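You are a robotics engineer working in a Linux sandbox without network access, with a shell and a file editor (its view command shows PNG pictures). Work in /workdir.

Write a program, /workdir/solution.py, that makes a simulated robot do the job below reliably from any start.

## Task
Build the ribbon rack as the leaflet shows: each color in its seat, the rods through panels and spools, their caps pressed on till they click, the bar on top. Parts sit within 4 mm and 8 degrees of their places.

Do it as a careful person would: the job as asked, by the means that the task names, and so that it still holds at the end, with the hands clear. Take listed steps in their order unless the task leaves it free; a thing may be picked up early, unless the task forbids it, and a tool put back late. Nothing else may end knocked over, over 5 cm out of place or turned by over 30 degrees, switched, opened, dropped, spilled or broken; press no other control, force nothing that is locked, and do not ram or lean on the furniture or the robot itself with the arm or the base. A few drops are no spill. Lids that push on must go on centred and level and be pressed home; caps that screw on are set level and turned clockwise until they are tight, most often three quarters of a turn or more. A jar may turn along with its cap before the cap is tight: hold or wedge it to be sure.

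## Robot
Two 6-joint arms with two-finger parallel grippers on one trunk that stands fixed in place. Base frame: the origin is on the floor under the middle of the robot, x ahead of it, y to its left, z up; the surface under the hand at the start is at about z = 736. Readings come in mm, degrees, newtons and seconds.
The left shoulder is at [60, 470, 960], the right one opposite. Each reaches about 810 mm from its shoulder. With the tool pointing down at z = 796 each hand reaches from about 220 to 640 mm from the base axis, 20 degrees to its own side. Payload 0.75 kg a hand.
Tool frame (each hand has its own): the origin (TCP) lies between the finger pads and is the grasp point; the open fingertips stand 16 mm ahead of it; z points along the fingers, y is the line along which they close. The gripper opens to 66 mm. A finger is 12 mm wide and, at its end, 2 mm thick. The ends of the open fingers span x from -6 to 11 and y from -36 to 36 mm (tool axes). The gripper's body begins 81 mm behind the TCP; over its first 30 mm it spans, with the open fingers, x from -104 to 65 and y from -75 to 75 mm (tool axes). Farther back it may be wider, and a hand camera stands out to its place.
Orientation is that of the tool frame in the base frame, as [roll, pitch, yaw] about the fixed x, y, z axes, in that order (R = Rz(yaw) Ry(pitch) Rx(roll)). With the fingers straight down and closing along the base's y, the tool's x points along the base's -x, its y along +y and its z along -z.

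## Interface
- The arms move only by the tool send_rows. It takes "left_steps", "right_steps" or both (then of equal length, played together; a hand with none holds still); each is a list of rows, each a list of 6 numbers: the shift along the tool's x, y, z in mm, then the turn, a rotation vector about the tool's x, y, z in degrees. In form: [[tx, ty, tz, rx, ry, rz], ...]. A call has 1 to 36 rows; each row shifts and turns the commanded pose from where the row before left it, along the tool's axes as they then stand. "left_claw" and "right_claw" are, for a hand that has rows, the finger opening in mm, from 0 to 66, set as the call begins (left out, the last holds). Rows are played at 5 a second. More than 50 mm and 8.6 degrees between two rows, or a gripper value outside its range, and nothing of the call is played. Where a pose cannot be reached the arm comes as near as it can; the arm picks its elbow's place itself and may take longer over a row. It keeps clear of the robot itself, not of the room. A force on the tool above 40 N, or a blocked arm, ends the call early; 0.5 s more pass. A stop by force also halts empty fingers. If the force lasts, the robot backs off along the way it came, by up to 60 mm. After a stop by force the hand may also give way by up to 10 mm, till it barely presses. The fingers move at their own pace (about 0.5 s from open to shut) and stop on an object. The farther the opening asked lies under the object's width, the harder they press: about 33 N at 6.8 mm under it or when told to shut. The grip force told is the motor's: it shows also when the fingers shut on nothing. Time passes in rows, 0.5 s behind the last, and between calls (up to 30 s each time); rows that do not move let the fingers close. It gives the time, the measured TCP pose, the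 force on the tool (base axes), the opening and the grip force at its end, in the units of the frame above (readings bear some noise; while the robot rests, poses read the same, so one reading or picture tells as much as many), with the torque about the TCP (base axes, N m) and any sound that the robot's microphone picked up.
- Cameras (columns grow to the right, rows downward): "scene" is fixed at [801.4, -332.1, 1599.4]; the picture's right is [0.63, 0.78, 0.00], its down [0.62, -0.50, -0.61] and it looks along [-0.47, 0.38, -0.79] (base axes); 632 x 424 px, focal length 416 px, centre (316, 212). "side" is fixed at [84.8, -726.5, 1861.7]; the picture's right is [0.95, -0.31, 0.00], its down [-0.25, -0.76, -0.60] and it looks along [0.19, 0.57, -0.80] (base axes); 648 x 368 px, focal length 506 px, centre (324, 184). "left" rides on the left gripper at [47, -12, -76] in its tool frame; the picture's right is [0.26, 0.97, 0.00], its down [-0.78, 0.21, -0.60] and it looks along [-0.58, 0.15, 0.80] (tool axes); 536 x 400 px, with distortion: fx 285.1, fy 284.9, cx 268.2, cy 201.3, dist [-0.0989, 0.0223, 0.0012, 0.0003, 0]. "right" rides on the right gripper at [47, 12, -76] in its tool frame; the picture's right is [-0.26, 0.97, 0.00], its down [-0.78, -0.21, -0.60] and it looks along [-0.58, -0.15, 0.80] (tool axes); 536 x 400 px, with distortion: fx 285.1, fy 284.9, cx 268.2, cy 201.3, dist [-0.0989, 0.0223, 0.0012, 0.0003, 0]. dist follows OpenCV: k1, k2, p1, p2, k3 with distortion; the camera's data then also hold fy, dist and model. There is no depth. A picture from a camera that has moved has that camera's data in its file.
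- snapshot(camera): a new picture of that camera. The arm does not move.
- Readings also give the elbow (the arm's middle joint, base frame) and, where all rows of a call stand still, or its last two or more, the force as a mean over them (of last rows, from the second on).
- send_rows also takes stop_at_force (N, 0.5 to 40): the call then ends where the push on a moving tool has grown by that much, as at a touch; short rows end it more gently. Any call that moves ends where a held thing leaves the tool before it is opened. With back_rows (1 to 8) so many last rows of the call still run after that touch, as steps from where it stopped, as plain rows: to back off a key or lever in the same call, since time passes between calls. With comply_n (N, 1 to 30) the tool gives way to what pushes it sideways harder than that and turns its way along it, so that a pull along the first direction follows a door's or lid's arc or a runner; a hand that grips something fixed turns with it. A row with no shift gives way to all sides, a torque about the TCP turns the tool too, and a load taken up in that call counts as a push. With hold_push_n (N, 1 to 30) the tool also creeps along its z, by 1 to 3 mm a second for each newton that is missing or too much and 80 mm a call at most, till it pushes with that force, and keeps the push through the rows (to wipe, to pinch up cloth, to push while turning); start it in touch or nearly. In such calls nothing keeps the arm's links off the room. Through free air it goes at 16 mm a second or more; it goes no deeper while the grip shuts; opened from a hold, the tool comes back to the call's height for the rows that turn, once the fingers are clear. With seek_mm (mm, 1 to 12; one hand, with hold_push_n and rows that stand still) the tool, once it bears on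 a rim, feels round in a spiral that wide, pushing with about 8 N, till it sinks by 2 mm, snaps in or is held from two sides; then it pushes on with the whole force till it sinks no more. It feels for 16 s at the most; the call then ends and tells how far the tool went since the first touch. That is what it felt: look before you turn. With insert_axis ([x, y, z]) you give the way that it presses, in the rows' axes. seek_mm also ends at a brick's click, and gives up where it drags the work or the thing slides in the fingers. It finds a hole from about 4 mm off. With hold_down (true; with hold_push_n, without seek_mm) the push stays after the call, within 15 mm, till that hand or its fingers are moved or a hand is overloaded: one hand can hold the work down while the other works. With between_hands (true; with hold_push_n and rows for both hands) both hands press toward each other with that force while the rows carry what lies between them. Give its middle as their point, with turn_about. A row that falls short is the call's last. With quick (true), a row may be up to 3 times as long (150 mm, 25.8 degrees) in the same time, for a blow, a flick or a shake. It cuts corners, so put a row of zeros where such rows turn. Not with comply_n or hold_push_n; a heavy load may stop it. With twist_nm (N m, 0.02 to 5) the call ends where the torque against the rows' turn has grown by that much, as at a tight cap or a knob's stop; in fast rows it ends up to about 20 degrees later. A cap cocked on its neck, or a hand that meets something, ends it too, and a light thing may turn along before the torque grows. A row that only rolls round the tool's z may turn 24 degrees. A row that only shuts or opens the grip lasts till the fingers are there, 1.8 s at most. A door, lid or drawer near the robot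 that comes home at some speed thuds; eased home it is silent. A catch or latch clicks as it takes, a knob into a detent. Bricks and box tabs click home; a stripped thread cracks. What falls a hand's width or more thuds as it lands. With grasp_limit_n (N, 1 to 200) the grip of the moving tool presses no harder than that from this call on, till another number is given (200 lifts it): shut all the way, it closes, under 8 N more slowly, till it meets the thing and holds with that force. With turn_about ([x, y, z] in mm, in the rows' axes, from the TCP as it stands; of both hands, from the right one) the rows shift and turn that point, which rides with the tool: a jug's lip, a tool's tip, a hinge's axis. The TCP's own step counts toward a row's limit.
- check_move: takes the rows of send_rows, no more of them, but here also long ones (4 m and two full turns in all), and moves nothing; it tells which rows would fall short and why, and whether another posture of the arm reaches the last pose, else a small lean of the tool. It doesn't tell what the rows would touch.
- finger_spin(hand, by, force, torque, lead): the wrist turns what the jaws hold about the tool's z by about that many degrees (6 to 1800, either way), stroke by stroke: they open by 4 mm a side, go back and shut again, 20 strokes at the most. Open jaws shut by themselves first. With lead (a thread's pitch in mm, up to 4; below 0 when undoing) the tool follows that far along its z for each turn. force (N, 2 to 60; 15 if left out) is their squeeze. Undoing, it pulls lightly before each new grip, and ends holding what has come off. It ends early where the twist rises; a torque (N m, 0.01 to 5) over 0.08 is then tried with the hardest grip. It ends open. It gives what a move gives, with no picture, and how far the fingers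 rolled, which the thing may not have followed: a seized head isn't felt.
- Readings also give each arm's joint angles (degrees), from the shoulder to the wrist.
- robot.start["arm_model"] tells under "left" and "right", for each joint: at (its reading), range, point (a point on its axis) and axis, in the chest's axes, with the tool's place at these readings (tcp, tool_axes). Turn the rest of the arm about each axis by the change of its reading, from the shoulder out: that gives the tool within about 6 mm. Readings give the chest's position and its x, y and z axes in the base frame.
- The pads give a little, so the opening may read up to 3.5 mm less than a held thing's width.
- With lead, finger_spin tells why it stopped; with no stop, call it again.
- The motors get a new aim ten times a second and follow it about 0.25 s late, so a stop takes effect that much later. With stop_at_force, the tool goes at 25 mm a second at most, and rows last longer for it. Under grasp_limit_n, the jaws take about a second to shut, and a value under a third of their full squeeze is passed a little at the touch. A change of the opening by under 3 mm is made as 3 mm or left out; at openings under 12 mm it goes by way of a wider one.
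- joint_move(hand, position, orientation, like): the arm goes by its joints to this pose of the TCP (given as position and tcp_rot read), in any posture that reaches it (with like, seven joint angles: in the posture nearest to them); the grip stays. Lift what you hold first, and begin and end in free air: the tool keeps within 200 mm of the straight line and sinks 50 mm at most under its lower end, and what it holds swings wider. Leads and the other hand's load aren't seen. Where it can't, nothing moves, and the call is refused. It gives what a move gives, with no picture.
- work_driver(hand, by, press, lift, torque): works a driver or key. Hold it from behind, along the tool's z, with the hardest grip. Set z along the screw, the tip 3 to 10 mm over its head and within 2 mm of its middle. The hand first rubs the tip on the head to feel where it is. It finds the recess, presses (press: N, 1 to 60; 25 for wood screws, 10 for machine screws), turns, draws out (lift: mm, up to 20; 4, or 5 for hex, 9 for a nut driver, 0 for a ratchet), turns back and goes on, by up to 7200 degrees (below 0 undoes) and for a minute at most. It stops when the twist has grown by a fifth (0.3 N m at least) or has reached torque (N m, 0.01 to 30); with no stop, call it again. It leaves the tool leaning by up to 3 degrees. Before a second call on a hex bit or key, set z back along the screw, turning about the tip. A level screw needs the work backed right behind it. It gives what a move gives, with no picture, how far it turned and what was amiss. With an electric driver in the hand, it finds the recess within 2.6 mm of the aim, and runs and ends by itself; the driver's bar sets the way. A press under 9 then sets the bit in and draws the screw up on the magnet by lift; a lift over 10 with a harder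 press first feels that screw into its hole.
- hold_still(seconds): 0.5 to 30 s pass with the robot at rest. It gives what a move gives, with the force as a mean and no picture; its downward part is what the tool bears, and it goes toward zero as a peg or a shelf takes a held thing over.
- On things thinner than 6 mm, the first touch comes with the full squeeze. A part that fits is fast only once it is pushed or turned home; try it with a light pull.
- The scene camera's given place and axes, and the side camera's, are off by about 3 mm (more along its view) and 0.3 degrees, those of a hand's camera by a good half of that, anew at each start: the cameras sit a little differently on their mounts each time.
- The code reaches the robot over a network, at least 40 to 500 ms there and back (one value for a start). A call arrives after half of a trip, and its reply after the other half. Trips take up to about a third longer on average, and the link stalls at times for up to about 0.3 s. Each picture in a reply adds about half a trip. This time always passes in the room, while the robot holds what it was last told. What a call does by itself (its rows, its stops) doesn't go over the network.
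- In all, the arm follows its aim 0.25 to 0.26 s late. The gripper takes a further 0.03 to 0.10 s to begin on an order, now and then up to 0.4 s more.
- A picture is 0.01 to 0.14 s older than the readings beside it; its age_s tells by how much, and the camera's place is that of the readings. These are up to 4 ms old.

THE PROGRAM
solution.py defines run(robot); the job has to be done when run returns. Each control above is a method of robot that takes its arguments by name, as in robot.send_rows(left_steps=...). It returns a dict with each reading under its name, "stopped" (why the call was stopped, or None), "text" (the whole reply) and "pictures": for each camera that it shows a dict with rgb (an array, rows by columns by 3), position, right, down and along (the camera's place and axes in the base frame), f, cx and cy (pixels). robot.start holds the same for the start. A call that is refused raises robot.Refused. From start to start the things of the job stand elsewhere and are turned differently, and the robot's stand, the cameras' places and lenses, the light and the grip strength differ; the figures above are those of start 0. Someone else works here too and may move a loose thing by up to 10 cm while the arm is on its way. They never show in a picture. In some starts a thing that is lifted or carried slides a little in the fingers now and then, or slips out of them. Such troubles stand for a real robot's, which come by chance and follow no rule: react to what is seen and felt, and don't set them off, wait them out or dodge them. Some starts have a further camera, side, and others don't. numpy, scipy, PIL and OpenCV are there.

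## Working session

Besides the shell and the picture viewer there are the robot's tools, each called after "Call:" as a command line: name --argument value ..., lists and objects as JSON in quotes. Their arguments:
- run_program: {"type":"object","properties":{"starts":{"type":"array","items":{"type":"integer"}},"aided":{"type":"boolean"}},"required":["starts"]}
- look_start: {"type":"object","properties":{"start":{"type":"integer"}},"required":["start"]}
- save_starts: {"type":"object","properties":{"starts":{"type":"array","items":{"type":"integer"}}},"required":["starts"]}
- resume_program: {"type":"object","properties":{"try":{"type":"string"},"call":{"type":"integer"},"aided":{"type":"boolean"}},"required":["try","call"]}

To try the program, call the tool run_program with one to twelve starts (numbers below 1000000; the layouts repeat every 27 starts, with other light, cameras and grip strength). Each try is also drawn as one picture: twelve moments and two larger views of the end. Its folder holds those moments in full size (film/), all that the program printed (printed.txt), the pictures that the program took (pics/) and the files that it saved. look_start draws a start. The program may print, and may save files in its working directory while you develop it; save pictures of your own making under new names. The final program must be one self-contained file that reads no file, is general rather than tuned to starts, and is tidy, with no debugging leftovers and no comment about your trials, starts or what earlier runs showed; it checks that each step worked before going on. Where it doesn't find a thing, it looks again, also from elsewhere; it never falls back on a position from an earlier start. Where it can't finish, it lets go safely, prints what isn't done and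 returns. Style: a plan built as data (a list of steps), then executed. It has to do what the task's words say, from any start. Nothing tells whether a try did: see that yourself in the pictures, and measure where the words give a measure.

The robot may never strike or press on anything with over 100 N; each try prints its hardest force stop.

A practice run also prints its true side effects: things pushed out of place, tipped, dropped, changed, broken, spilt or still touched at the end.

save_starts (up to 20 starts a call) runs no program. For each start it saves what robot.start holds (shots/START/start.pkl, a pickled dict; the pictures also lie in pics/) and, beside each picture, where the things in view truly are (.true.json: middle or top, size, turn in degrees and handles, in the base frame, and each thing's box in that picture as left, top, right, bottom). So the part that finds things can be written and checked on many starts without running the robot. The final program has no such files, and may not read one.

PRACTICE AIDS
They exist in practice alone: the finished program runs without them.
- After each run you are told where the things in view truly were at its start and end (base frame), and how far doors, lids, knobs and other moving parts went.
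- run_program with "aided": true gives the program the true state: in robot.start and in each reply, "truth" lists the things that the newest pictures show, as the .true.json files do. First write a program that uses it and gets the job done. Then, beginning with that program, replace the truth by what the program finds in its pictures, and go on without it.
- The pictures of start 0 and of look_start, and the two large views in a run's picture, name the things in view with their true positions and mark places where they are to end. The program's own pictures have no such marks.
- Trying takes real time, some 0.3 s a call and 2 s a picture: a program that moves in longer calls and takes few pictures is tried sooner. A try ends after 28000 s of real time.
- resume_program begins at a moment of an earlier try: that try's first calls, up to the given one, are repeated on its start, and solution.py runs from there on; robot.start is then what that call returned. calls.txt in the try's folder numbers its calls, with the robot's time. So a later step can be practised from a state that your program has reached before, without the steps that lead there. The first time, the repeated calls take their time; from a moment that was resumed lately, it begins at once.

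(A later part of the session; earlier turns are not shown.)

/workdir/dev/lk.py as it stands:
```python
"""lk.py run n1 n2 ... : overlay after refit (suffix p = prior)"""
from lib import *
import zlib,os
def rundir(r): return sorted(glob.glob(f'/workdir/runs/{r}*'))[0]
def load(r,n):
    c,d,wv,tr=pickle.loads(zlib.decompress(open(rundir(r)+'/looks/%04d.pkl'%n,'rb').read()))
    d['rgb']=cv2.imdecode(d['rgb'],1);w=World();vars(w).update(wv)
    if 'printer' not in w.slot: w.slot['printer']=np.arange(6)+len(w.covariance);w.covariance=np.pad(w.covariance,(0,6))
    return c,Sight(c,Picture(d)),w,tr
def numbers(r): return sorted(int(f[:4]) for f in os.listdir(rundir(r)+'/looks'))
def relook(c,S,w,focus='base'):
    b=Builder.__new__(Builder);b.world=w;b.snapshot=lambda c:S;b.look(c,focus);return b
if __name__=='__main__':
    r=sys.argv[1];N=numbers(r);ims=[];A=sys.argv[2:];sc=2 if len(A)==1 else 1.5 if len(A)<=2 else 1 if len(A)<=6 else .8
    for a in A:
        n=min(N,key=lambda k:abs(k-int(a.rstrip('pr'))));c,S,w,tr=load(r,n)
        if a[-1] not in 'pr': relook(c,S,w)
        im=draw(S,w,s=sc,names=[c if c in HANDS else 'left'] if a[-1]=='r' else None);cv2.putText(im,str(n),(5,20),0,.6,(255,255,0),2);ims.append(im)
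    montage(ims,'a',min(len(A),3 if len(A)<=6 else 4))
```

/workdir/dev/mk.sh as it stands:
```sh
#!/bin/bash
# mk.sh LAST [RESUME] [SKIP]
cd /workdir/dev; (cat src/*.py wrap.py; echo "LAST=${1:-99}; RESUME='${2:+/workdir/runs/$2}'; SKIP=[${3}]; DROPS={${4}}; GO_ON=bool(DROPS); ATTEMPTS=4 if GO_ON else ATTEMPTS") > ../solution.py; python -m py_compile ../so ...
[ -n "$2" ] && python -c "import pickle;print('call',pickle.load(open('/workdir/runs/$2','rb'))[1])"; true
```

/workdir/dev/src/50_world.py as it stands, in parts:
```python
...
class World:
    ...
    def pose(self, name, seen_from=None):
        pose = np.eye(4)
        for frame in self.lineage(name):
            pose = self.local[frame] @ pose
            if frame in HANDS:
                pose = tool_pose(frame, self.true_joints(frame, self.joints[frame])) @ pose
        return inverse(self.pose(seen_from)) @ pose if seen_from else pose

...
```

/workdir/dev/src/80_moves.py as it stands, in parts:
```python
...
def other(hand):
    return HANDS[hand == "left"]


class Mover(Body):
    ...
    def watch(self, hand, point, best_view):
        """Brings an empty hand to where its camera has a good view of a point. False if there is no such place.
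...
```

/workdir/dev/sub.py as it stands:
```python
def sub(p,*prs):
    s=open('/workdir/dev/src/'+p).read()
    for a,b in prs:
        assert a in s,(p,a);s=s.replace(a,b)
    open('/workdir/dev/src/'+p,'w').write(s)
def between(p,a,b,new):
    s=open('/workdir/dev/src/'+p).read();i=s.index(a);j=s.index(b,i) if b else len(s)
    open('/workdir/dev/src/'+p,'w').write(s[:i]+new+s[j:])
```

```bash
cd /workdir/dev; cat src/85_build.py src/90_plan.py
```

```text
# ---------------------------------------------------------------------------------------------------
# The steps of the job

# Per kind of part: its points that enter a seat first, how truly they have to come (along the seat's axes),
# and the view from which the other hand has to watch, if any.
Fitting = collections.namedtuple("Fitting", "points tolerance view", defaults=[None])
FITTING = dict(
    base=Fitting([(0, 0, 0)], (3, 3, 2)),
    spool=Fitting([(0, -14, -18), (0, 14, -18)], (0.9, 1.5, 2)),
    panel=Fitting([(0, -25, -TENON_LENGTH), (0, 25, -TENON_LENGTH)], (0.6, 0.65, 1.8), (0, 35, 130)),
    rod=Fitting([(ROD_LENGTH, 0, 0)], (2, 1, 1)),
    cap=Fitting([(-8.5, 0, 0)], (2, 0.8, 0.8)),
    bar=Fitting([(-PANEL_X, 0, 0), (PANEL_X, 0, 0)], (0.8, 0.6, 1.8), (80, 30, 130)))
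PRESSES = (0, 4, 8, 12, 16, 20, 24, 28)  # N
IN_PLACE = play(3, 6)
ATTEMPTS = 8


def off_axis(name, pose, seat):
    """The angle by which a part is turned from the nearest of its symmetric poses in a seat."""
    turned = inverse(pose) @ seat.pose @ HANDLING[kind_of(name)].symmetries
    return Rotation.from_matrix(turned[:, :3, :3]).magnitude().min()


def nudge(name, seat, attempt, distance, drift):
    """A small motion in the holder's axes for a part that has caught: a shift, or a tilt if it is far in."""
    aside = 0.35 * attempt ** 0.8 * turn(seat.way, 2.4 * attempt)[:3, 1] * FITTING[kind_of(name)].tolerance
    depth = seat.entry - distance
    if depth < 40:
        return shift(*aside - drift)
    pivot = shift(*seat.pose[:3, 3] - seat.way * depth / 4)
    return pivot @ from_step(np.r_[0, 0, 0, np.cross(3 * aside / depth, seat.way)]) @ inverse(pivot)


class Builder(Chooser):
    """Carries out the steps of the plan."""

    def __init__(self, robot):
        super().__init__(robot)
        self.fast = set()  # the caps that are pressed home

    def find_missing(self):
        """Looks for all things whose place is not known."""
        missing = [name for name in SEARCH_ORDER if name not in self.world.parent]
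        if missing:
            self.search(missing, if_seen=[] if self.bareness.any() else ["printer"])
        if self.world.parent["base"] == "table" and self.world.pose("base")[1, 0] > 0:
            self.world.hand_over("base", "table", turn(Z, np.pi))

    def offset(self, name, seat):
        """How far a part is from a seat, in the holder's axes."""
        return self.world.pose(name, seat.holder)[:3, 3] - seat.pose[:3, 3]

    def is_seated(self, name, seat):
        return (self.world.parent.get(name) == seat.holder and np.linalg.norm(self.offset(name, seat)) < IN_PLACE[0]
                and off_axis(name, self.world.local[name], seat) < IN_PLACE[3])

    def is_threaded(self, name, seat):
        """Whether a part that goes in from the side is at least partway in."""
        offset = self.offset(name, seat)
        return not seat.way[2] and offset @ seat.way < seat.entry and np.linalg.norm(np.cross(offset, seat.way)) < 6

    def grips(self, hand, name):
        return -5 < self.world.opening[hand] - HANDLING[kind_of(name)].width < 3

    def grasp(self, hand, name, aim):
        """Shuts the fingers on a part, with the tool at that pose on it."""
        world, handling = self.world, HANDLING[kind_of(name)]
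        self.travel(hand, world.pose(name) @ aim @ shift(z=-HOVER))
        self.insist(self.look(hand, name), name, play(0, 0), play(4, 8))
        way = -(world.pose(name) @ aim)[:3, 2]
        self.approach(hand, world.pose(name) @ aim @ shift(z=-18), way, claw=handling.opening)
        self.look(hand, name)
        self.align(hand, world.pose(name) @ aim, way, np.eye(4), [(3, 0, 10)], (1.3, 1, 1.3))
        self.set_claw(hand, 0)
        note("grasp", name, world.opening[hand], self.reply[f"{hand}_grip_force"])
        if not self.grips(hand, name):
            raise Trouble(f"the {name} is not between the fingers")

    def take(self, name, seat, transfer):
        """Takes hold of a part, and lifts it unless it is threaded into its seat."""
        world, hand, holder = self.world, transfer.hand, self.world.parent[name]
        self.park(other(hand))
        self.grasp(hand, name, transfer.aim)
        tool, place, threaded = world.pose(hand), world.local[name], self.is_threaded(name, seat)
        world.put(name, hand, inverse(transfer.grip), free_play(name, play(1.5, 2.5)))
        world.jostle(holder, 1.5)
        try:
            if not threaded:
                self.slide(hand, shift(z=LIFT) @ tool, 1.5 * SLOW)
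            self.look(hand, holder)
        except Trouble:  # the part sticks, or the holder has come along: set it down again
            self.slide(hand, tool, SLOW, touching=True)
            world.put(name, holder, place, free_play(name, play(2, 4)))
            raise
        note("in hand", step_between(inverse(transfer.grip), world.local[name]) / play(1, 1))

    def pick(self, name, seat):
        """Sees to it that a hand holds the part. Tells where it is to go."""
        transfer = self.choose_of_twins(name, seat)
        note("choice", transfer.cost, transfer.hand, transfer.seat.holder, transfer.seat.pose[:3, 3], "lean", np.arccos(np.clip(-transfer.grip[2, 2], -1, 1)) / DEG)
        if np.isinf(transfer.cost):
            raise Trouble(f"the {name} is out of reach")
        if self.world.parent[name] not in HANDS:
            self.take(name, seat, transfer)
        return transfer

    def tool_at(self, name, transfer, distance, nudged=np.eye(4)):
        """The tool's pose that has the part so far before its seat."""
        return (self.world.pose(transfer.seat.holder) @ nudged @ shift(*distance * transfer.seat.way) @ transfer.goal
                @ self.world.pose(transfer.hand, name))

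    def lead_in(self, name, transfer):
        """Lines the held part up with its seat and moves it in. Where it catches, it comes again a little aside."""
        world, hand, seat, fitting = self.world, transfer.hand, transfer.seat, FITTING[kind_of(name)]
        tool_at, way = functools.partial(self.tool_at, name, transfer), self.way_of(seat)
        outside, unturned = tool_at(seat.entry + STAND_OFF), inverse(transfer.goal) @ seat.pose
        if not self.is_threaded(name, seat):
            self.travel(hand, shift(z=12) @ outside)
        watched = fitting.view and self.watch(other(hand), world.pose(name)[:3, 3] - 20 * Z, fitting.view)

        def distance_seen():
            if watched:
                self.look(other(hand), seat.holder, name)
            sight = self.look(hand, seat.holder)
            if kind_of(name) == "rod" and self.offset(name, seat) @ seat.way > seat.entry + 15:
                self.fit_tilt(sight, name)
            if not self.grips(hand, name):
                raise Trouble(f"the {name} has slipped out of the fingers")
            if np.any(np.array(gap_between(world.pose(hand, name), transfer.grip)) > (7, 10 * DEG)):
                raise Trouble(f"the {name} has slid in the fingers")
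            return self.offset(name, seat) @ seat.way

        try:
            distance, drift = distance_seen(), np.zeros(3)
            for attempt in range(8):
                nudged = nudge(name, seat, attempt, distance, drift)
                if distance > seat.entry - min(12, seat.entry / 3):
                    self.approach(hand, tool_at(seat.entry + 8), way)
                    distance = distance_seen()
                    self.align(hand, tool_at(seat.entry + 2.5, nudged), way, world.local[name] @ unturned, *fitting[:2])
                for stage in [stage for stage in seat.stages if stage < min(distance, seat.entry)]:
                    self.slide(hand, tool_at(stage, nudged), SLOW if stage < 20 else 2 * SLOW, touching=True)
                    if name == "bar" and attempt > 1 and stage < 0:  # rubbed to and fro, its notches find the panels
                        for along in (3, -3, 0):
                            self.slide(hand, tool_at(stage, shift(along)), SLOW, touching=True)
                    world.jostle(seat.holder, 1.5)
                    world.loosen(name, free_play(name, play(0.4, 0.3 if kind_of(name) == "rod" else 0.8)))
                    distance = distance_seen()
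                    note(" stage", stage, self.offset(name, seat), step_between(seat.pose, world.pose(name, seat.holder) @ inverse(transfer.goal) @ seat.pose)[3:] / DEG)
                    if distance > stage + (12 if seat.holder == "table" else 3.5):
                        break
                    nudged = np.eye(4) if kind_of(name) == "rod" else nudged
                else:
                    return
                miss = apply(world.pose(name, seat.holder) @ unturned - seat.pose, fitting.points).mean(0)
                drift = 0.8 * drift + 0.5 * np.clip(miss - miss @ seat.way * seat.way, -1.5, 1.5)
                note("CAUGHT", name, distance, miss, drift)
                self.slide(hand, tool_at(distance + 8), touching=True)
            raise Trouble(f"the {name} does not go in")
        except Trouble:  # back along the way in, so that the hand is free to rise
            if self.grips(hand, name):
                length = max(0, (outside - world.pose(hand))[:3, 3] @ way)
                self.slide(hand, shift(*length * way) @ world.pose(hand), touching=True)
            raise

    def open_and_leave(self, hand):
        self.set_claw(hand, min(WIDE_OPEN, self.world.opening[hand] + LET_GO + 1))
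        self.slide(hand, self.world.pose(hand) @ shift(z=-HOVER))
        self.set_claw(hand, WIDE_OPEN)

    def inspect(self, hand, name):
        """Looks where a part has come to rest."""
        world, holder = self.world, self.world.parent[name]
        threaded = kind_of(name) == "rod" and holder == "base"
        sight = self.look(hand, holder)
        before = world.local[name]
        if threaded:
            self.insist(sight, name, play((3, 0.4, 0.4), 0.2), play((10, 0.6, 0.6), 0.3))
        else:
            self.insist(sight, name, play(1.2, 2), play(6, 12))
        note("seated", name, (world.local[name] - before)[:3, 3], gap_between(world.local[name], before)[1] / DEG, sight.edge_match(world, [name])[:2], sight.colour_match(world, [name]))

    def let_go(self, name, transfer):
        self.world.put(name, transfer.seat.holder, transfer.goal, play(0, 0))
        self.world.jostle(transfer.seat.holder, 0.7)
        self.open_and_leave(transfer.hand)
        if name not in self.fast:
            self.inspect(transfer.hand, name)

    def squeeze(self, aims, forces, way):
        """Takes both hands from one aim (joint readings) to another while their push on each other changes evenly."""
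        rows = {}
        for hand in HANDS:
            torques = np.outer(np.linspace(*forces, 6), self.torques(hand, self.world.joints[hand], -SIDE[hand] * way))
            start, *path = np.linspace(aims[0][hand], aims[1][hand], 6)
            rows[hand] = self.drives[hand].rows(start, path, torques)
        self.send(rows)

    def press_together(self, name, transfer, rod):
        """Presses the cap in the right hand ever harder against the rod in the left, till it clicks."""
        world, way = self.world, self.way_of(transfer.seat)
        rod_home = shift(*way * np.clip(-self.offset(rod, SEATS[rod]) @ X, 0, 4)) @ world.pose("left")
        home = dict(left=world.readings_for("left", rod_home),
                    right=world.readings_for("right", self.tool_at(name, transfer, 0)))
        aims = [dict(world.joints), home]
        for forces in itertools.pairwise(PRESSES):
            self.squeeze(aims[-2:], forces, way)
            for hand in HANDS:
                note("squeeze", forces, hand, self.world.pose(hand, "base")[:3, 3], (home[hand] - self.world.joints[hand]) / DEG, self.reply[f"{hand}_ft_force"], self.world.opening[hand])
            aims.append({hand: aims[-1][hand] + 0.7 * (home[hand] - world.joints[hand]) for hand in HANDS})
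            if self.clicked:
                self.fast.add(name)
                world.put(name, "base", transfer.goal, SEATED)
            if name in self.fast or not self.grips("right", name):
                break
        world.jostle("base", 3)
        self.squeeze([aims[-2], dict(world.joints)], (forces[1], 0), way)
        for hand in HANDS:
            note("squeeze", 0, hand, self.world.pose(hand, "base")[:3, 3], (home[hand] - self.world.joints[hand]) / DEG, self.reply[f"{hand}_ft_force"], self.world.opening[hand])

    def make_handy(self, name):
        """Moves the base if the hands cannot work at both its ends; first the bar, if that makes room for it."""
        world, without_bar = self.world, self.imagined()
        present = self.awkwardness(world.local[name]) if world.parent[name] == "table" else np.inf
        if present < AWKWARD:
            return True
        without_bar.world.forget("bar")
        (cost, place), (least, wanted) = self.handy_place(), without_bar.handy_place()
        note("handy", present, cost, place and place.pose[:2, 3], least, wanted and wanted.pose[:2, 3])
        if least + STOPOVER_COST < cost or world.parent["bar"] in HANDS:
            aside = [stop for stop in self.stopovers("bar") if gap_between(wanted.pose, stop.pose)[0] > 220]
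            if aside:
                name, cost, place = "bar", least, min(aside, key=lambda stop: self.choose("bar", stop).cost)
        if cost + STOPOVER_COST >= present:
            return True
        self.set_in(name, place)
        world.forget(name)
        return False

    def set_in(self, name, seat):
        """Moves a part to its seat, or one stop nearer to it. True once it is seen there."""
        if self.is_seated(name, seat):
            cost, hand, aim, *_ = self.choose(name, seat)
            if np.isfinite(cost):
                self.travel(hand, self.world.pose(name) @ aim @ shift(z=-HOVER))
                self.inspect(hand, name)
        else:
            transfer = self.pick(name, seat)
            self.lead_in(name, transfer)
            self.let_go(name, transfer)
        return self.is_seated(name, seat)

    def press_on(self, name, seat, rod):
        """Like set_in, for a cap: the left hand holds the rod against the push. True once the cap is fast."""
        if name not in self.fast:
            pressed_before, transfer = self.is_seated(name, seat), self.pick(name, seat)
            if transfer.seat is seat:
                aims, costs = self.taking_costs("left", rod)
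                if np.isinf(costs.min()):
                    raise Trouble(f"the {rod} is out of reach")
                self.grasp("left", rod, aims.reshape(-1, 4, 4)[np.argmin(costs + HANDLING["rod"].grip_costs)])
                self.world.jostle("base", 1.5)
            self.clicked = False
            self.lead_in(name, transfer)
            if transfer.seat is seat:
                self.press_together(name, transfer, rod)
                self.open_and_leave("left")
            self.let_go(name, transfer)
            if pressed_before and self.is_seated(name, seat):  # it goes no farther: the click went unheard
                self.fast.add(name)
        return name in self.fast

    def lay_down(self, hand, name):
        """Lowers a part onto the bare table, however it lies in the fingers, and lets it go."""
        world = self.world
        balls = np.vstack([hand_balls(WIDE_OPEN), part_balls(SHAPES[name], world.pose(name, hand))])
        upright = shift(z=np.max(balls[:, 2] + balls[:, 3]) + 2) @ turn(Y, np.pi)
        tools = np.array([world.pose("table") @ shift(*spot) @ upright for spot in TABLE_SPOTS])
        cluttered = KDTree(TABLE_SPOTS[self.bareness <= 0]).query(TABLE_SPOTS)[0] < 50
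        costs = (strain(hand, tools) + np.linalg.norm(TABLE_SPOTS[:, :2] - HANDY_SPOT, axis=1) / 50
                 + 50 * cluttered + 100 * (self.room(hand, tools, balls) < 1))
        self.travel(hand, shift(z=STAND_OFF) @ tools[costs.argmin()])
        self.slide(hand, tools[costs.argmin()], SLOW, touching=True)
        world.forget(name)
        self.open_and_leave(hand)

    def stand_clear(self):
        """Puts down what the hands hold, and takes them out of the way."""
        for hand in HANDS:
            for name in self.world.things(hand):
                transfers = [self.choose(name, place) for place in self.stopovers(name)]
                transfer = min(transfers, key=lambda transfer: transfer.cost, default=None)
                with contextlib.suppress(Trouble):
                    if transfer and np.isfinite(transfer.cost):
                        self.lead_in(name, transfer)
                        self.let_go(name, transfer)
            with contextlib.suppress(Trouble):
                for name in self.world.things(hand):
                    self.lay_down(hand, name)
            with contextlib.suppress(Trouble):
                self.park(hand)

    def recover(self):
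        """Gets both hands into free air, and notes what they no longer hold."""
        world = self.world
        world.waver()
        for hand in HANDS:
            for name in world.things(hand):
                if not self.grips(hand, name):
                    world.forget(name)
            with contextlib.suppress(Trouble):
                if not world.things(hand):
                    self.open_and_leave(hand)

    def carry_out(self, action, name, *details):
        """Works at a step of the plan till it is done."""
        self.setbacks = 0
        for _ in range(ATTEMPTS):
            try:
                self.find_missing()
                if getattr(self, action)(name, *details):
                    return
            except Trouble as trouble:
                print(f"Trouble with the {name}: {trouble}")
                note("TROUBLE", trouble)
                self.setbacks += 1
                self.recover()
        raise Trouble(f"the {name} is not in its place after {ATTEMPTS} attempts")


# ---------------------------------------------------------------------------------------------------
# The plan, in the leaflet's order. In the base, x runs to the right and y to the back.

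def spool_row(y, *colours):
    return [("set_in", f"{colour} spool", Seat(shift((number - 2) * SEAT_PITCH, y, AXIS_Z), Z, DIVIDER_HEIGHT))
            for number, colour in enumerate(colours)]


def panel_seat(x):
    return Seat(shift(x, 0, PANEL_Z), Z, TENON_LENGTH, (9, -0.5))


def rod_seat(y):
    return Seat(shift(-PANEL_X - 5, y, AXIS_Z), -X, ROD_LENGTH, (155, 110, 65, 28, 8, -0.5), hands=["left"])


def cap_seat(y):
    return Seat(shift(CAP_X, y, AXIS_Z), X, CAP_BORE, (1,), hands=["right"])


PLAN = [
    ("make_handy", "base"),
    *spool_row(ROW_Y, "purple", "pink", "teal", "brown", "black"),
    *spool_row(-ROW_Y, "red", "orange", "yellow", "green", "blue"),
    ("set_in", "first panel", panel_seat(-PANEL_X)),
    ("set_in", "second panel", panel_seat(PANEL_X)),
    ("set_in", "first rod", rod_seat(ROW_Y)),
    ("set_in", "second rod", rod_seat(-ROW_Y)),
    ("press_on", "first cap", cap_seat(ROW_Y), "first rod"),
    ("press_on", "second cap", cap_seat(-ROW_Y), "second rod"),
    ("set_in", "bar", Seat(shift(z=PANEL_Z + NOTCH_Z - BAR_NOTCH), Z, PANEL_TOP - NOTCH_Z + BAR_NOTCH, (8, -0.5)))]
SEATS = {name: details[0] for _, name, *details in PLAN if details}


def run(robot):
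    builder = Builder(robot)
    for number, step in enumerate(PLAN):
        try:
            builder.carry_out(*step)
        except Trouble as trouble:
            print(f"Giving up: {trouble}. Not in place: " + ", ".join(name for _, name, *_ in PLAN[number:]))
            break
    else:
        print("The rack is built.")
    builder.stand_clear()
```

```bash
cd /workdir/dev; cat src/82_choose.py src/72_reach.py; cat wrap.py
```

```text
# ---------------------------------------------------------------------------------------------------
# Choosing hands and grips

# A part's pose in a holder, the direction from which it goes in there, over what length it is guided, at which
# distances from home its way in is checked, which hands may bring it, and a cost for resting there loosely.
Seat = collections.namedtuple("Seat", "pose way entry stages holder hands risk", defaults=[(-0.5,), "base", HANDS, 0])
# The tool's pose on the part before the fingers shut (aim) and after (grip), and the part's pose in the holder.
Transfer = collections.namedtuple("Transfer", "cost hand aim grip seat goal")
MOST_LEAN, STOPOVER_COST, LET_GO = 72 * DEG, 2.5, 10.0
AWKWARD, HANDY, HANDY_SPOT = 12.0, 3.2, (410, 110)
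BETWEEN_ROWS = [Seat(shift(x, 0, PLATE_TOP + TENON_LENGTH) @ turn(Z, 90 * DEG), Z, 45, (12, -1), risk=1.5)
                for x in (-25, 0, 25)]


class Chooser(Mover):
    """Finds out which hand can bring a part to its seat, and with which grip."""

    setbacks = 0  # in the step at hand; after one, other grips and stopovers get a chance

    def way_of(self, seat):
        return self.world.pose(seat.holder)[:3, :3] @ seat.way

    def hold_costs(self, hand, name, tools, way_out, opening):
        """For each tool pose on a part: the cost of being there, and of leaving with the part or without it."""
        lean = np.arccos(np.clip(-tools[..., 2, 2], -1, 1))
        costs, upright = np.full(lean.shape, np.inf), lean < MOST_LEAN
        if upright.any():
            tools = tools[upright]
            passed = np.array([tools, tools @ shift(z=-25), tools @ shift(z=-HOVER), shift(*way_out) @ tools])
            strains = strain(hand, passed)
            effort = (lean[upright] / (60 * DEG)) ** 2 + strains[0] + 0.4 * strains.max(0)
            shut = HANDLING[kind_of(name)].width - 3
            for poses, gap in zip([tools, *passed], (shut, opening, opening, WIDE_OPEN, shut)):
                fair = np.flatnonzero(np.isfinite(effort))
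                room = self.room(hand, poses[fair], hand_balls(gap), (name, other(hand)))
                brushing = np.select([room > 0.5, room > -2], [0, 7 - 3 * room], np.inf)
                effort[fair] += (np.maximum(0, 4.5 - room) / 3) ** 2 + brushing
            costs[upright] = effort
        return costs

    def taking_costs(self, hand, name):
        """Tool poses on a part that lead to each of its grips (one column a grip), and what they cost."""
        handling = HANDLING[kind_of(name)]
        turns = (ROLLS[:, None] @ ENDS).reshape(-1, 4, 4) if name == "bar" else handling.symmetries
        aims = turns[:, None] @ handling.grips
        return aims, self.hold_costs(hand, name, self.world.pose(name) @ aims, LIFT * Z, handling.opening)

    def putting_costs(self, hand, name, seat, grips, opening=None):
        """The cost of putting a part into a seat, for each of its symmetries and each of those grips."""
        handling = HANDLING[kind_of(name)]
        released = self.world.pose(seat.holder) @ shift(*max(0, seat.stages[-1]) * seat.way) @ seat.pose
        tools = released @ handling.symmetries[:, None] @ grips
        way_out = self.way_of(seat) * (seat.entry + STAND_OFF)
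        return (self.hold_costs(hand, name, tools, way_out, opening or handling.width + LET_GO)
                + (0 if hand in seat.hands else np.inf))

    def is_free(self, name, place, margin):
        """Whether a thing would stay so far from all others in that place, its holder apart."""
        world, balls = self.world, part_balls(SHAPES[name], place.pose)
        others = [(SHAPES[thing], world.pose(thing)) for thing in world.things() if thing not in (name, place.holder)]
        return clearance(world.pose(place.holder)[None], balls, others, 0)[0] > margin

    def table_places(self, name, spots, headings, risk=0):
        """Places on the bare table where a thing fits."""
        for spot, angle in itertools.product(np.reshape(spots, (-1, 2)), headings):
            pose = shift(*spot) @ turn(Z, angle * DEG) @ RESTING[kind_of(name)][0]
            place = Seat(pose, Z, 20, (-2,), "table", risk=risk)
            if np.sum(self.bareness[spots_under(name, pose)] < 0) < 4 and self.is_free(name, place, 6):
                yield place

    def stopovers(self, name):
        """Free places where a part can wait to be taken anew."""
        kind = kind_of(name)
        places = [seat for part, seat in SEATS.items() if kind_of(part) == kind and part != name and seat.way[2]]
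        places += [Seat(pose, Z, TENON_LENGTH, holder=holder) for holder, parts in PACKING.items()
                   for part, pose in parts.items() if kind_of(part) == kind]
        if kind == "panel":
            places += BETWEEN_ROWS
        if kind in ("cap", "bar", "base"):
            places += self.table_places(name, grid((300, -120), (520, 150), 52), (-135, -90, -45), risk=3)
        return [place for place in places if self.world.lineage(place.holder) and self.is_free(name, place, 1)]

    def choose(self, name, seat):
        """The best transfer of a part to a seat; or to a stopover, if no one grip serves well at both ends."""
        handling, holder = HANDLING[kind_of(name)], self.world.parent[name]
        whims = functools.partial(np.random.default_rng(self.setbacks).uniform, 0, min(self.setbacks, 3) / 2)
        if holder in HANDS:
            grips, grip_costs = self.world.pose(holder, name)[None], 0
            here = {holder: (grips[None], np.zeros((1, 1)))}
        else:
            grips, grip_costs = handling.grips, handling.grip_costs + whims(len(handling.grips))
            here = {hand: self.taking_costs(hand, name) for hand in HANDS}

        def transfer(hand, place, onward=0):
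            (aims, taking), putting = here[hand], self.putting_costs(hand, name, place, grips)
            costs = taking.min(0) + putting.min(0) + grip_costs + onward
            best = costs.argmin()
            return Transfer(costs[best], hand, aims[taking[:, best].argmin(), best], grips[best], place,
                            place.pose @ handling.symmetries[putting[:, best].argmin()])

        def by_grip(place, opening=None):
            return np.array([self.putting_costs(hand, name, place, handling.grips, opening).min(0) for hand in HANDS])

        choices, finish = [transfer(hand, seat) for hand in here], by_grip(seat)
        if min(choice.cost for choice in choices) > np.min(finish + handling.grip_costs) + STOPOVER_COST:
            places = self.stopovers(name)
            there = np.reshape([by_grip(place, handling.opening) for place in places], (-1, *finish.shape))
            tolls = STOPOVER_COST + whims(len(places)) + [place.risk for place in places]
            for _ in range(3):
                onward = np.min(there + handling.grip_costs + finish, (1, 2)) + tolls
                finish = np.minimum(finish, np.min(there + onward[:, None, None], 0, initial=np.inf))
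            choices += [transfer(hand, place, cost) for place, cost in zip(places, onward) if np.isfinite(cost)
                        for hand in here if np.isfinite(here[hand][1].min())]
            if holder in HANDS:  # a part that has turned in the fingers may have to be let go a little short
                choices += [transfer(holder, place._replace(stages=(gap,)), cost + 2 * gap)
                            for place, cost in zip(places, onward) for gap in (3, 6, 9, 13)]
        return min(choices, key=lambda choice: choice.cost)

    def choose_of_twins(self, name, seat):
        """Like choose, but the part trades names with its twin if that one is easier to get."""
        transfer, twin = self.choose(name, seat), name.replace("first", "second")
        if twin != name and self.world.parent[name] == self.world.parent.get(twin) != "base":
            rival = self.choose(twin, seat)
            if rival.cost < transfer.cost:
                self.world.swap(name, twin)
                return rival
        return transfer

    def imagined(self):
        """A copy to try things out on."""
        trial = copy.copy(self)
        trial.world = self.world.copy()
        return trial

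    def awkwardness(self, pose):
        """How hard it would be to put in panels, rods and caps with the base in that pose on the table."""
        trial, cost = self.imagined(), 0
        trial.world.put("base", "table", pose, SEATED)
        for name, seat in SEATS.items():
            if kind_of(name) == "panel":
                cost += max(0, trial.choose_of_twins(name, seat).cost - AWKWARD)
            trial.world.put(name, "base", seat.pose, SEATED)
            if len(seat.hands) == 1 and np.isfinite(cost):
                handling = HANDLING[kind_of(name)]
                cost += np.min(trial.putting_costs(*seat.hands, name, seat, handling.grips) + handling.grip_costs)
        return cost

    def handy_place(self):
        """The free place for the base that is the easiest to bring it to and to work at, after its cost."""
        spots = sorted(grid((340, -150), (530, 290), 8).reshape(-1, 2),
                       key=lambda spot: np.linalg.norm((spot - HANDY_SPOT) / (2, 3)))
        least, best = np.inf, None
        for place in itertools.islice(self.table_places("base", spots, (-98, -110, -86)), 70):
            cost = self.awkwardness(place.pose) + self.choose("base", place).cost
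            if cost < least:
                least, best = cost, place
            if least < HANDY:
                break
        return least, best


# ---------------------------------------------------------------------------------------------------
# What a hand can reach, and how

JOINT_RANGE = np.array([[-120, -60, 22, -165, 9, -166], [120, 66, 170, 165, 120, 166]]) * DEG
EASY_MARGIN = np.array([10, 8, 38, 40, 22, 25]) * DEG
PLATFORM = Shape([box((-200, 185), (-620, 620), (865, 915), "bulk")])
HAND_BULK = Shape([box((-14, 16), (-35, 35), (-20, 16), "bulk"), box((-32, 33), (-55, 55), (-72, -20), "bulk"),
                   box((-104, 65), (-75, 75), (-135, -72), "bulk"), box((-45, 40), (-40, 40), (-240, -135), "bulk")])
FOREARM_BULK = Shape([box((-40, 40), (-40, 40), (-40, 300), "bulk")])


def hand_balls(opening):
    """Spheres (x, y, z, radius) round the gripper, in the tool's axes; roomier away from the fingertips."""
    finger = [(0, 0.5, 16, 0), (9, 0.5, 16, 0), (-2, 5, 3, 4), (9, 5, 3, 4), (-5, 10, -12, 7), (8, 10, -12, 7),
              (-11, 13, -27, 11), (12, 13, -27, 11), (-21, 15, -42, 14), (21, 15, -42, 14), (0, 18, -60, 26)]
    return np.array([(x, side * (opening / 2 + y), z, radius) for x, y, z, radius in finger for side in (-1, 1)]
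                    + [(x, y, -85, 22) for x in (-10, 12) for y in (-62, -31, 0, 31, 62)]
                    + [(-12, 0, -120, 45), (-5, 0, -160, 48), (0, 0, -200, 55), (-78, 0, -108, 46), (50, 0, -82, 28)])


def part_balls(shape, pose):
    """Points (as spheres without radius) that fill the box round a shape."""
    axes = [np.linspace(low, high, 2 + int((high - low) / 22)) for low, high in zip(shape.corners.min(0),
                                                                                    shape.corners.max(0))]
    return np.insert(apply(pose, list(itertools.product(*axes))), 3, 0, axis=1)


def clearance(tools, balls, obstacles, floor):
    """For each tool pose, how far (40 mm at most) its spheres stay from the table and from (shape, pose) things."""
    middles = balls[:, :3] @ tools[:, :3, :3].transpose(0, 2, 1) + tools[:, None, :3, 3]
    radii = np.broadcast_to(balls[:, 3], middles.shape[:2])
    gaps = np.minimum(middles[..., 2] - floor - radii, 40)
    for shape, pose in obstacles:
        local = apply(inverse(pose), middles)
        outside = np.maximum(0, np.maximum(shape.corners.min(0) - local, local - shape.corners.max(0)))
        rough = np.linalg.norm(outside, axis=-1)
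        near = rough - radii < gaps
        if near.any():
            exact = np.min([(local[near] @ solid.normals.T - solid.offsets).max(1) for solid in shape.solids], 0)
            exact = np.where(rough[near] > 0, np.maximum(exact, rough[near]), exact)
            gaps[near] = np.minimum(gaps[near], exact - radii[near])
    return gaps.min(1)


def strain(hand, tools):
    """A cost for coming near the joints' limits, a stretched elbow or a straight wrist; infinite beyond."""
    joints = joints_for(hand, tools)
    margin = np.minimum(joints - JOINT_RANGE[0], JOINT_RANGE[1] - joints) / EASY_MARGIN
    return np.where(margin.min(-1) < 0, np.inf, 4 * np.sum(np.maximum(0, 1 - margin) ** 2, -1)
                    + 0.06 * joints[..., 5] ** 2 + 0.1 * joints[..., 3] ** 2)


def grips(points, leans, best_lean, depth, across=0):
    """Tool poses on a part, each with its cost. The fingertips reach by depth past one of the points.

    The fingers close along y, turned about z by across. A positive lean lowers the camera's side.
    """
    choices = list(itertools.product(points, leans))
    return (np.array([shift(*point[:3]) @ turn(Z, across * DEG) @ turn(Y, np.pi - lean * DEG)
                      @ shift(-3, 0, depth - abs(lean) / 20 - 16) for point, lean in choices]),
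            np.array([point[3] + ((lean - best_lean) / 55) ** 2 for point, lean in choices]))


SPINS = np.array([turn(X, angle * DEG) for angle in range(0, 360, 6)])
ENDS = np.array([np.eye(4), turn(Z, np.pi)])
ROLLS = np.array([shift(y=6 * np.sign(angle)) @ turn(X, -angle * DEG) @ shift(y=-6 * np.sign(angle) - angle / 8)
                  for angle in range(-32, 33, 8)])  # by which slanting fingers roll the bar as they shut on it

# Per kind of part: its width between the fingers, the opening to approach it with, its symmetries and grips.
Handling = collections.namedtuple("Handling", "width opening symmetries grips grip_costs")
HANDLING = dict(
    spool=Handling(45, 64, (SPINS[:, None] @ ENDS).reshape(-1, 4, 4), *grips([(0, 0, 0, 0)], range(-54, 51, 8), -10, 8.5)),
    panel=Handling(10, 28, ENDS, *grips([(0, 0, 52, 0), (0, -26, 63, 0.5), (0, 26, 63, 0.5)],
                                        range(-64, 65, 8), 0, 12, across=90)),
    rod=Handling(22, 40, SPINS, *grips([(-10, 0, 0, 0)], range(18, 55, 4), 34, 8.5)),
    cap=Handling(21.6, 31, SPINS, *grips([(1.5, 0, 0, 0)], range(-46, 55, 4), 34, 4, across=180)),
    base=Handling(40.6, 54, ENDS, *grips([(0, y, PLATE_TOP + 7.3, 0) for y in (-ROW_Y, ROW_Y)], range(-6, 7, 6), 0, 4.5)),
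    bar=Handling(12, 30, ENDS, *grips([(x, 0, 11, (x / 55) ** 2) for x in (-80, -46, -23, 0, 23, 46, 80)],
                                      range(-64, 65, 8), 10, 5)))


def free_play(name, spread):
    """The spread without the turn about a round part's own axis, which neither shows nor matters."""
    return spread * (1, 1, 1, kind_of(name) not in ("spool", "rod", "cap"), 1, 1)




# ======================= development wrapper =======================
import pickle, time, os, json, traceback, zlib
np.set_printoptions(precision=2, suppress=True, linewidth=220)
class _Proxy:
    def __init__(s, robot): s.r = robot; s.n = 0; s.start = robot.start; s.Refused = robot.Refused; s.truth = robot.start.get('truth')
    def __getattr__(s, k):
        f = getattr(s.r, k)
        def g(**a):
            s.n += 1; out = f(**a)
            if out.get('truth'): s.truth = out['truth']
            if k == 'snapshot': s.pic = out['pictures'][a['camera']]
            else:
                extra = {x: out[x] for x in out if 'sound' in x or 'heard' in x}
                if out['stopped'] or extra or 'reach' in out['text']: note('REPLY', out['stopped'], extra, [l for l in out['text'].split('\n') if not l.startswith(('left', 'right', 'chest', 't:', 'truth'))])
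            return out
        return g
_LOG = open('log.txt', 'w'); _P = [None]; _T0 = time.time()
def note(*a):
    f = lambda x: ('%.2f' % x) if isinstance(x, (float, np.floating)) else '(' + ' '.join(map(f, x)) + ')' if isinstance(x, tuple) else str(x)
    print('[%d]' % (_P[0].n if _P[0] else 0), *map(f, a), file=_LOG, flush=True)
_snap = Body.snapshot
def _snapshot(self, camera):
    s = _snap(self, camera); os.makedirs('looks', exist_ok=True)
    d = dict(self.robot.pic); d['rgb'] = cv2.imencode('.png', np.asarray(d['rgb']))[1]
    open('looks/%04d.pkl' % self.robot.n, 'wb').write(zlib.compress(pickle.dumps((camera, d, vars(self.world), self.robot.truth)), 1))
    return s
Body.snapshot = _snapshot
_follow = Body.follow
def _f(self, hand, waypoints, pace, *a, **k):
    for n in self.world.things(hand):
        if pace == FAST and n in DROPS:
            path = paced(hand, [self.world.joints[hand], *waypoints], 3); _follow(self, hand, list(path[:2 + int(len(path) * DROPS.pop(n) * (0.6 + 0.8 * (self.reply['t'] * 1.37 % 1)))]), pace)
            note('DROP', n, self.world.pose(n)[:3, 3]); self.set_claw(hand, self.world.opening[hand] + 8); self.set_claw(hand, 0); raise Trouble('dropped for a test')
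    q0 = self.world.joints[hand]; r = _follow(self, hand, waypoints, pace, *a, **k); q = self.world.joints[hand]
    note('  mv', hand[0], self.world.pose(hand)[:3, 3].round(1), 'dq', (waypoints[-1] - q0) / DEG, 'short', (waypoints[-1] - q) / DEG, 'F', self.reply[hand + '_ft_force'], 'w', self.world.opening[hand])
    return r
Body.follow = _f
def run(robot):
    P = _P[0] = _Proxy(robot); first = 0
    if RESUME:
        first, P.n, w, d, rest = pickle.load(open(RESUME, 'rb'))
        b = Builder.__new__(Builder); vars(b).update(rest); b.robot = P; b.world = World(); vars(b.world).update(w); b.drives = {}
        for h in HANDS: b.drives[h] = Drive.__new__(Drive); vars(b.drives[h]).update(d[h])
        b._read(robot.start)
    else: b = Builder(P)
    i = -1
    try:
        for i, (action, *details) in enumerate(PLAN):
            if i < first or i in SKIP: continue
            pickle.dump((i, P.n, vars(b.world), {h: vars(b.drives[h]) for h in HANDS}, {k: v for k, v in vars(b).items() if k not in ('robot', 'world', 'drives', 'reply')}), open('ck%02d.pkl' % i, 'wb'))
            if i > LAST: break
            note('STEP', i, action, details[:1], 'real %.0f' % (time.time() - _T0), 't', b.reply['t'])
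            try: b.carry_out(action, *details)
            except Trouble as e:
                if not GO_ON: raise
                note('FAILED', e); print('FAILED', e); b.world.put(details[0], 'table', shift(0, 2000), SEATED)
        else:
            pickle.dump((i + 1, P.n, vars(b.world), {h: vars(b.drives[h]) for h in HANDS}, {k: v for k, v in vars(b).items() if k not in ('robot', 'world', 'drives', 'reply')}), open('ck%02d.pkl' % (i + 1), 'wb'))
    except Exception:
        note(traceback.format_exc()); print('step', i, traceback.format_exc().strip().split('\n')[-1][:200])
    if LAST > 50:
        try: b.stand_clear()
        except Exception: note(traceback.format_exc()); print('stand_clear failed')
    note('END real %.0f' % (time.time() - _T0))
```

```bash
cd /workdir/dev; PYTHONPATH=. python - <<'E'
from sub import *
sub('85_build.py',('''        watched = fitting.view and self.watch(other(hand), world.pose(name)[:3, 3] - 20 * Z, fitting.view)
''','''        watched = (fitting.view and seat.holder != "table"
                   and self.watch(other(hand), world.pose(name)[:3, 3] - 20 * Z, fitting.view))
'''))
E
./mk.sh 99 031_start45/ck17.pkl; cat q7.py
```

```text
call 437
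from lk import *
first=True
for d in sorted(sum([glob.glob(f'/workdir/runs/{r}*') for r in sys.argv[1:]],[])):
    L=open(d+'/log.txt').read();ns=sorted({int(x) for x in re.findall(r'\[(\d+)\]\s+pursue bar',L)});out=[]
    for n in ns[:18]:
        c,d_,wv,tr=pickle.loads(zlib.decompress(open(d+'/looks/%04d.pkl'%n,'rb').read()));w=World();vars(w).update(wv)
        g=lambda k:[t for t in tr if k in t['name']]
        h=w.parent['bar']
        if h in HANDS and g('bar') and g('base') and c==h:
            if first: print(g('bar')[0]);first=False
            B=shift(*g('base')[0]['centre'])@shift(z=-16)@turn(Z,heading(w.pose('base')));t=apply(inverse(B),g('bar')[0]['centre'])
            e=apply(w.pose('bar','base'),9*Z)-t;out.append('%s(%.0f,%.0f)'%(h[0],e[0],e[2]))
    print(d.split('/')[-1].replace('_start',':'),re.findall(r'choice .* 79.6\] lean (\d+)',L)[:1],' '.join(out[1:]),'caught',L.count('CAUGHT bar'))
```

Call:
resume_program --try "031_start45" --call 437 --aided true

```text
start 45: the program ran to its end; ended at 968 s after 30 calls; force stops 0; side effects: none; picture: runs/032_start45/film.png
truly, at the start (base frame, mm): oak rack base middle [458.0, 93.0, 766.0], turned -81.0 degrees; red ribbon spool middle [293.0, 147.0, 779.0], turned 179.0 degrees; orange ribbon spool middle [331.0, -66.0, 779.0], turned -176.0 degrees; yellow ribbon spool middle [294.0, 251.0, 779.0], turned 179.0 degrees; green ribbon spool middle [324.0, 38.0, 779.0], turned -176.0 degrees; blue ribbon spool middle [339.0, -169.0, 779.0], turned -176.0 degrees; purple ribbon spool middle [292.0, 95.0, 779.0], turned 179.0 degrees; pink ribbon spool middle [335.0, -117.0, 779.0], turned -176.0 degrees; teal ribbon spool middle [295.0, 303.0, 779.0], turned 179.0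 degrees; brown ribbon spool middle [328.0, -14.0, 779.0], turned -176.0 degrees; black ribbon spool middle [294.0, 199.0, 779.0], turned 179.0 degrees; white end panel middle [465.0, -116.0, 802.0], turned -96.0 degrees; white end panel middle [460.0, -166.0, 802.0], turned -96.0 degrees; wooden rod middle [480.0, 355.0, 770.0], turned -173.0 degrees; wooden rod middle [531.0, 361.0, 770.0], turned -173.0 degrees; oak tie bar middle [580.0, -33.0, 759.0], turned -89.0 degrees
truly, at the end (base frame, mm): oak rack base middle [458.0, 93.0, 766.0], turned -81.0 degrees; red ribbon spool middle [414.0, 140.0, 791.0], turned -171.0 degrees; orange ribbon spool middle [418.0, 113.0, 791.0], turned 9.0 degrees; yellow ribbon spool middle [423.0, 88.0, 791.0], turned -171.0 degrees; green ribbon spool middle [426.0, 61.0, 791.0], turned 9.0 degrees; blue ribbon spool middle [431.0, 36.0, 791.0], turned 9.0 degrees; purple ribbon spool middle [486.0, 151.0, 791.0], turned 9.0 degrees; pink ribbon spool middle [489.0, 125.0, 791.0], turned -171.0 degrees; teal ribbon spool middle [493.0, 98.0, 791.0], turned 9.0 degrees; brown ribbon spool middle [498.0, 73.0, 791.0], turned -170.0 degrees; black ribbon spool middle [503.0, 47.0, 791.0], turned 9.0 degrees; white end panel middle [446.0, 167.0, 802.0], turned -81.0 degrees; white end panel middle [470.0, 18.0, 802.0], turned -81.0 degrees; wooden rod middle [422.0, 91.0, 790.0], turned -171.0 degrees; wooden rod middle [493.0, 102.0, 790.0], turned -171.0 degrees; oak tie bar middle [458.0, 93.0, 839.0], turned -81.0 degrees
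```

```bash
cd /workdir/dev; export OMP_NUM_THREADS=1 OPENBLAS_NUM_THREADS=1; python q7.py 032 031_start45 2>&1 | tail -n +2; grep -E "STEP|choice|seated|stage|CAUGHT|TROUBLE|watch|align" ../runs/032_start45/log.txt; ./mk.sh 99 028_start35/ck17.pkl
```

```text
031:45 ['40'] r(-1,3) r(-2,8) r(0,-4) r(-1,3) r(-1,3) r(-1,4) r(-1,5) caught 8
032:45 ['40'] r(-1,0) r(0,1) r(1,0) r(0,0) caught 0
[437] STEP 17 set_in ['bar'] real 1287 t 900.00
[437] choice 6.11 right base [ 0.   0.  79.6] lean 40.00
[443]   align [0.4  1.16 0.22] [ 0.4  -1.16 -0.22]
[444]   align [0.66 0.75 0.1 ] [ 0.66 -0.75  0.1 ]
[448] watch [ 75  35 130] 0.16
[455]   align [0.66 0.3  0.83] [-0.66  0.28  0.74]
[458]  stage 8 [-0.68 -0.7   7.68] [0.05 0.16 0.11]
[461]  stage -0.50 [-1.02 -0.5   0.79] [ 0.07  0.23 -0.01]
[465] seated bar [-0.34  0.06 -0.1 ] 1.00 (0.86 0.68) (0.83 0.97)
call 527
```

Call:
resume_program --try "028_start35" --call 527 --aided true

```text
start 35: the program ran to its end; ended at 1256 s after 54 calls; force stops 0; side effects: none; picture: runs/033_start35/film.png
truly, at the start (base frame, mm): oak rack base middle [427.0, 153.0, 749.0], turned -80.0 degrees; red ribbon spool middle [284.0, 170.0, 762.0], turned -180.0 degrees; orange ribbon spool middle [308.0, -207.0, 762.0], turned -170.0 degrees; yellow ribbon spool middle [283.0, 274.0, 762.0], turned -180.0 degrees; green ribbon spool middle [291.0, -104.0, 762.0], turned -170.0 degrees; blue ribbon spool middle [325.0, -309.0, 762.0], turned -170.0 degrees; purple ribbon spool middle [284.0, 118.0, 762.0], turned -180.0 degrees; pink ribbon spool middle [317.0, -258.0, 762.0], turned -170.0 degrees; teal ribbon spool middle [283.0, 326.0, 762.0], turned -180.0 degrees; brown ribbon spool middle [300.0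, -155.0, 762.0], turned -170.0 degrees; black ribbon spool middle [283.0, 222.0, 762.0], turned -180.0 degrees; white end panel middle [452.0, -77.0, 785.0], turned -80.0 degrees; white end panel middle [461.0, -126.0, 785.0], turned -80.0 degrees; wooden rod middle [517.0, 337.0, 753.0], turned -174.0 degrees; wooden rod middle [568.0, 342.0, 753.0], turned -174.0 degrees; oak tie bar middle [590.0, -48.0, 742.0], turned 97.0 degrees
truly, at the end (base frame, mm): oak rack base middle [428.0, 153.0, 749.0], turned -81.0 degrees; red ribbon spool middle [383.0, 199.0, 774.0], turned 9.0 degrees; orange ribbon spool middle [389.0, 173.0, 774.0], turned 9.0 degrees; yellow ribbon spool middle [392.0, 147.0, 774.0], turned -171.0 degrees; green ribbon spool middle [396.0, 122.0, 774.0], turned -171.0 degrees; blue ribbon spool middle [401.0, 96.0, 774.0], turned 9.0 degrees; purple ribbon spool middle [455.0, 210.0, 774.0], turned -171.0 degrees; pink ribbon spool middle [459.0, 184.0, 774.0], turned -171.0 degrees; teal ribbon spool middle [464.0, 159.0, 774.0], turned 8.0 degrees; brown ribbon spool middle [468.0, 133.0, 774.0], turned 9.0 degrees; black ribbon spool middle [473.0, 107.0, 774.0], turned 9.0 degrees; white end panel middle [416.0, 227.0, 785.0], turned -81.0 degrees; white end panel middle [440.0, 79.0, 785.0], turned -81.0 degrees; wooden rod middle [392.0, 150.0, 773.0], turned -172.0 degrees; wooden rod middle [464.0, 162.0, 773.0], turned -171.0 degrees; oak tie bar middle [429.0, 153.0, 822.0], turned 99.0 degrees
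```

```bash
cd /workdir/dev; export OMP_NUM_THREADS=1 OPENBLAS_NUM_THREADS=1; python q7.py 033 028_start35 2>&1 | tail -n +2; grep -E "STEP|choice|seated|stage|CAUGHT|TROUBLE|watch|align" ../runs/033_start35/log.txt; ./mk.sh 99 031_start46/ck17.pkl
```

```text
028:35 ['15'] r(-1,3) r(0,4) r(0,5) r(-0,6) r(-0,6) r(0,7) r(-1,6) caught 8
033:35 ['8'] r(1,3) r(-0,6) r(-0,6) l(2,0) l(-1,0) l(0,0) l(-1,0) l(-0,0) caught 0
[527] STEP 17 set_in ['bar'] real 1636 t 1134.50
[527] choice 7.18 right table [352. -16.   0.] lean 8.00
[533]   align [1.54 1.06 1.02] [-1.54 -1.06 -1.02]
[534]   align [1.31 0.19 1.46] [-1.31 -0.19 -1.46]
[542]   align [1.94 2.57 0.8 ] [1.94 2.19 0.77]
[543]   align [0.15 1.99 0.51] [ 0.15  1.68 -0.14]
[544]   align [1.1  0.97 1.71] [-1.09  0.79  1.51]
[545]   align [1.52 0.25 0.22] [ 1.52  0.24 -0.14]
[546]   align [0.17 0.37 0.3 ] [-0.17 -0.31  0.25]
[548]  stage -2 [2.31 3.84 6.8 ] [ 0.95 -0.01  0.74]
[552] seated bar [ 0.41 -0.01 -0.17] 0.99 (0.96 0.78) (0.69 0.78)
[552] choice 0.12 left base [ 0.   0.  79.6] lean 8.00
[558]   align [0.36 0.73 0.16] [0.36 0.73 0.16]
[562] watch [ 60  35 220] 1.09
[569]   align [0.16 0.56 0.81] [-0.16 -0.07 -0.66]
[572]  stage 8 [0.31 0.17 8.53] [ 0.15  0.45 -0.13]
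[575]  stage -0.50 [1.1  0.26 0.69] [-0.04  0.12  0.05]
[579] seated bar [0.09 0.44 0.28] 0.73 (0.83 0.70) (0.29 0.98)
call 484
```

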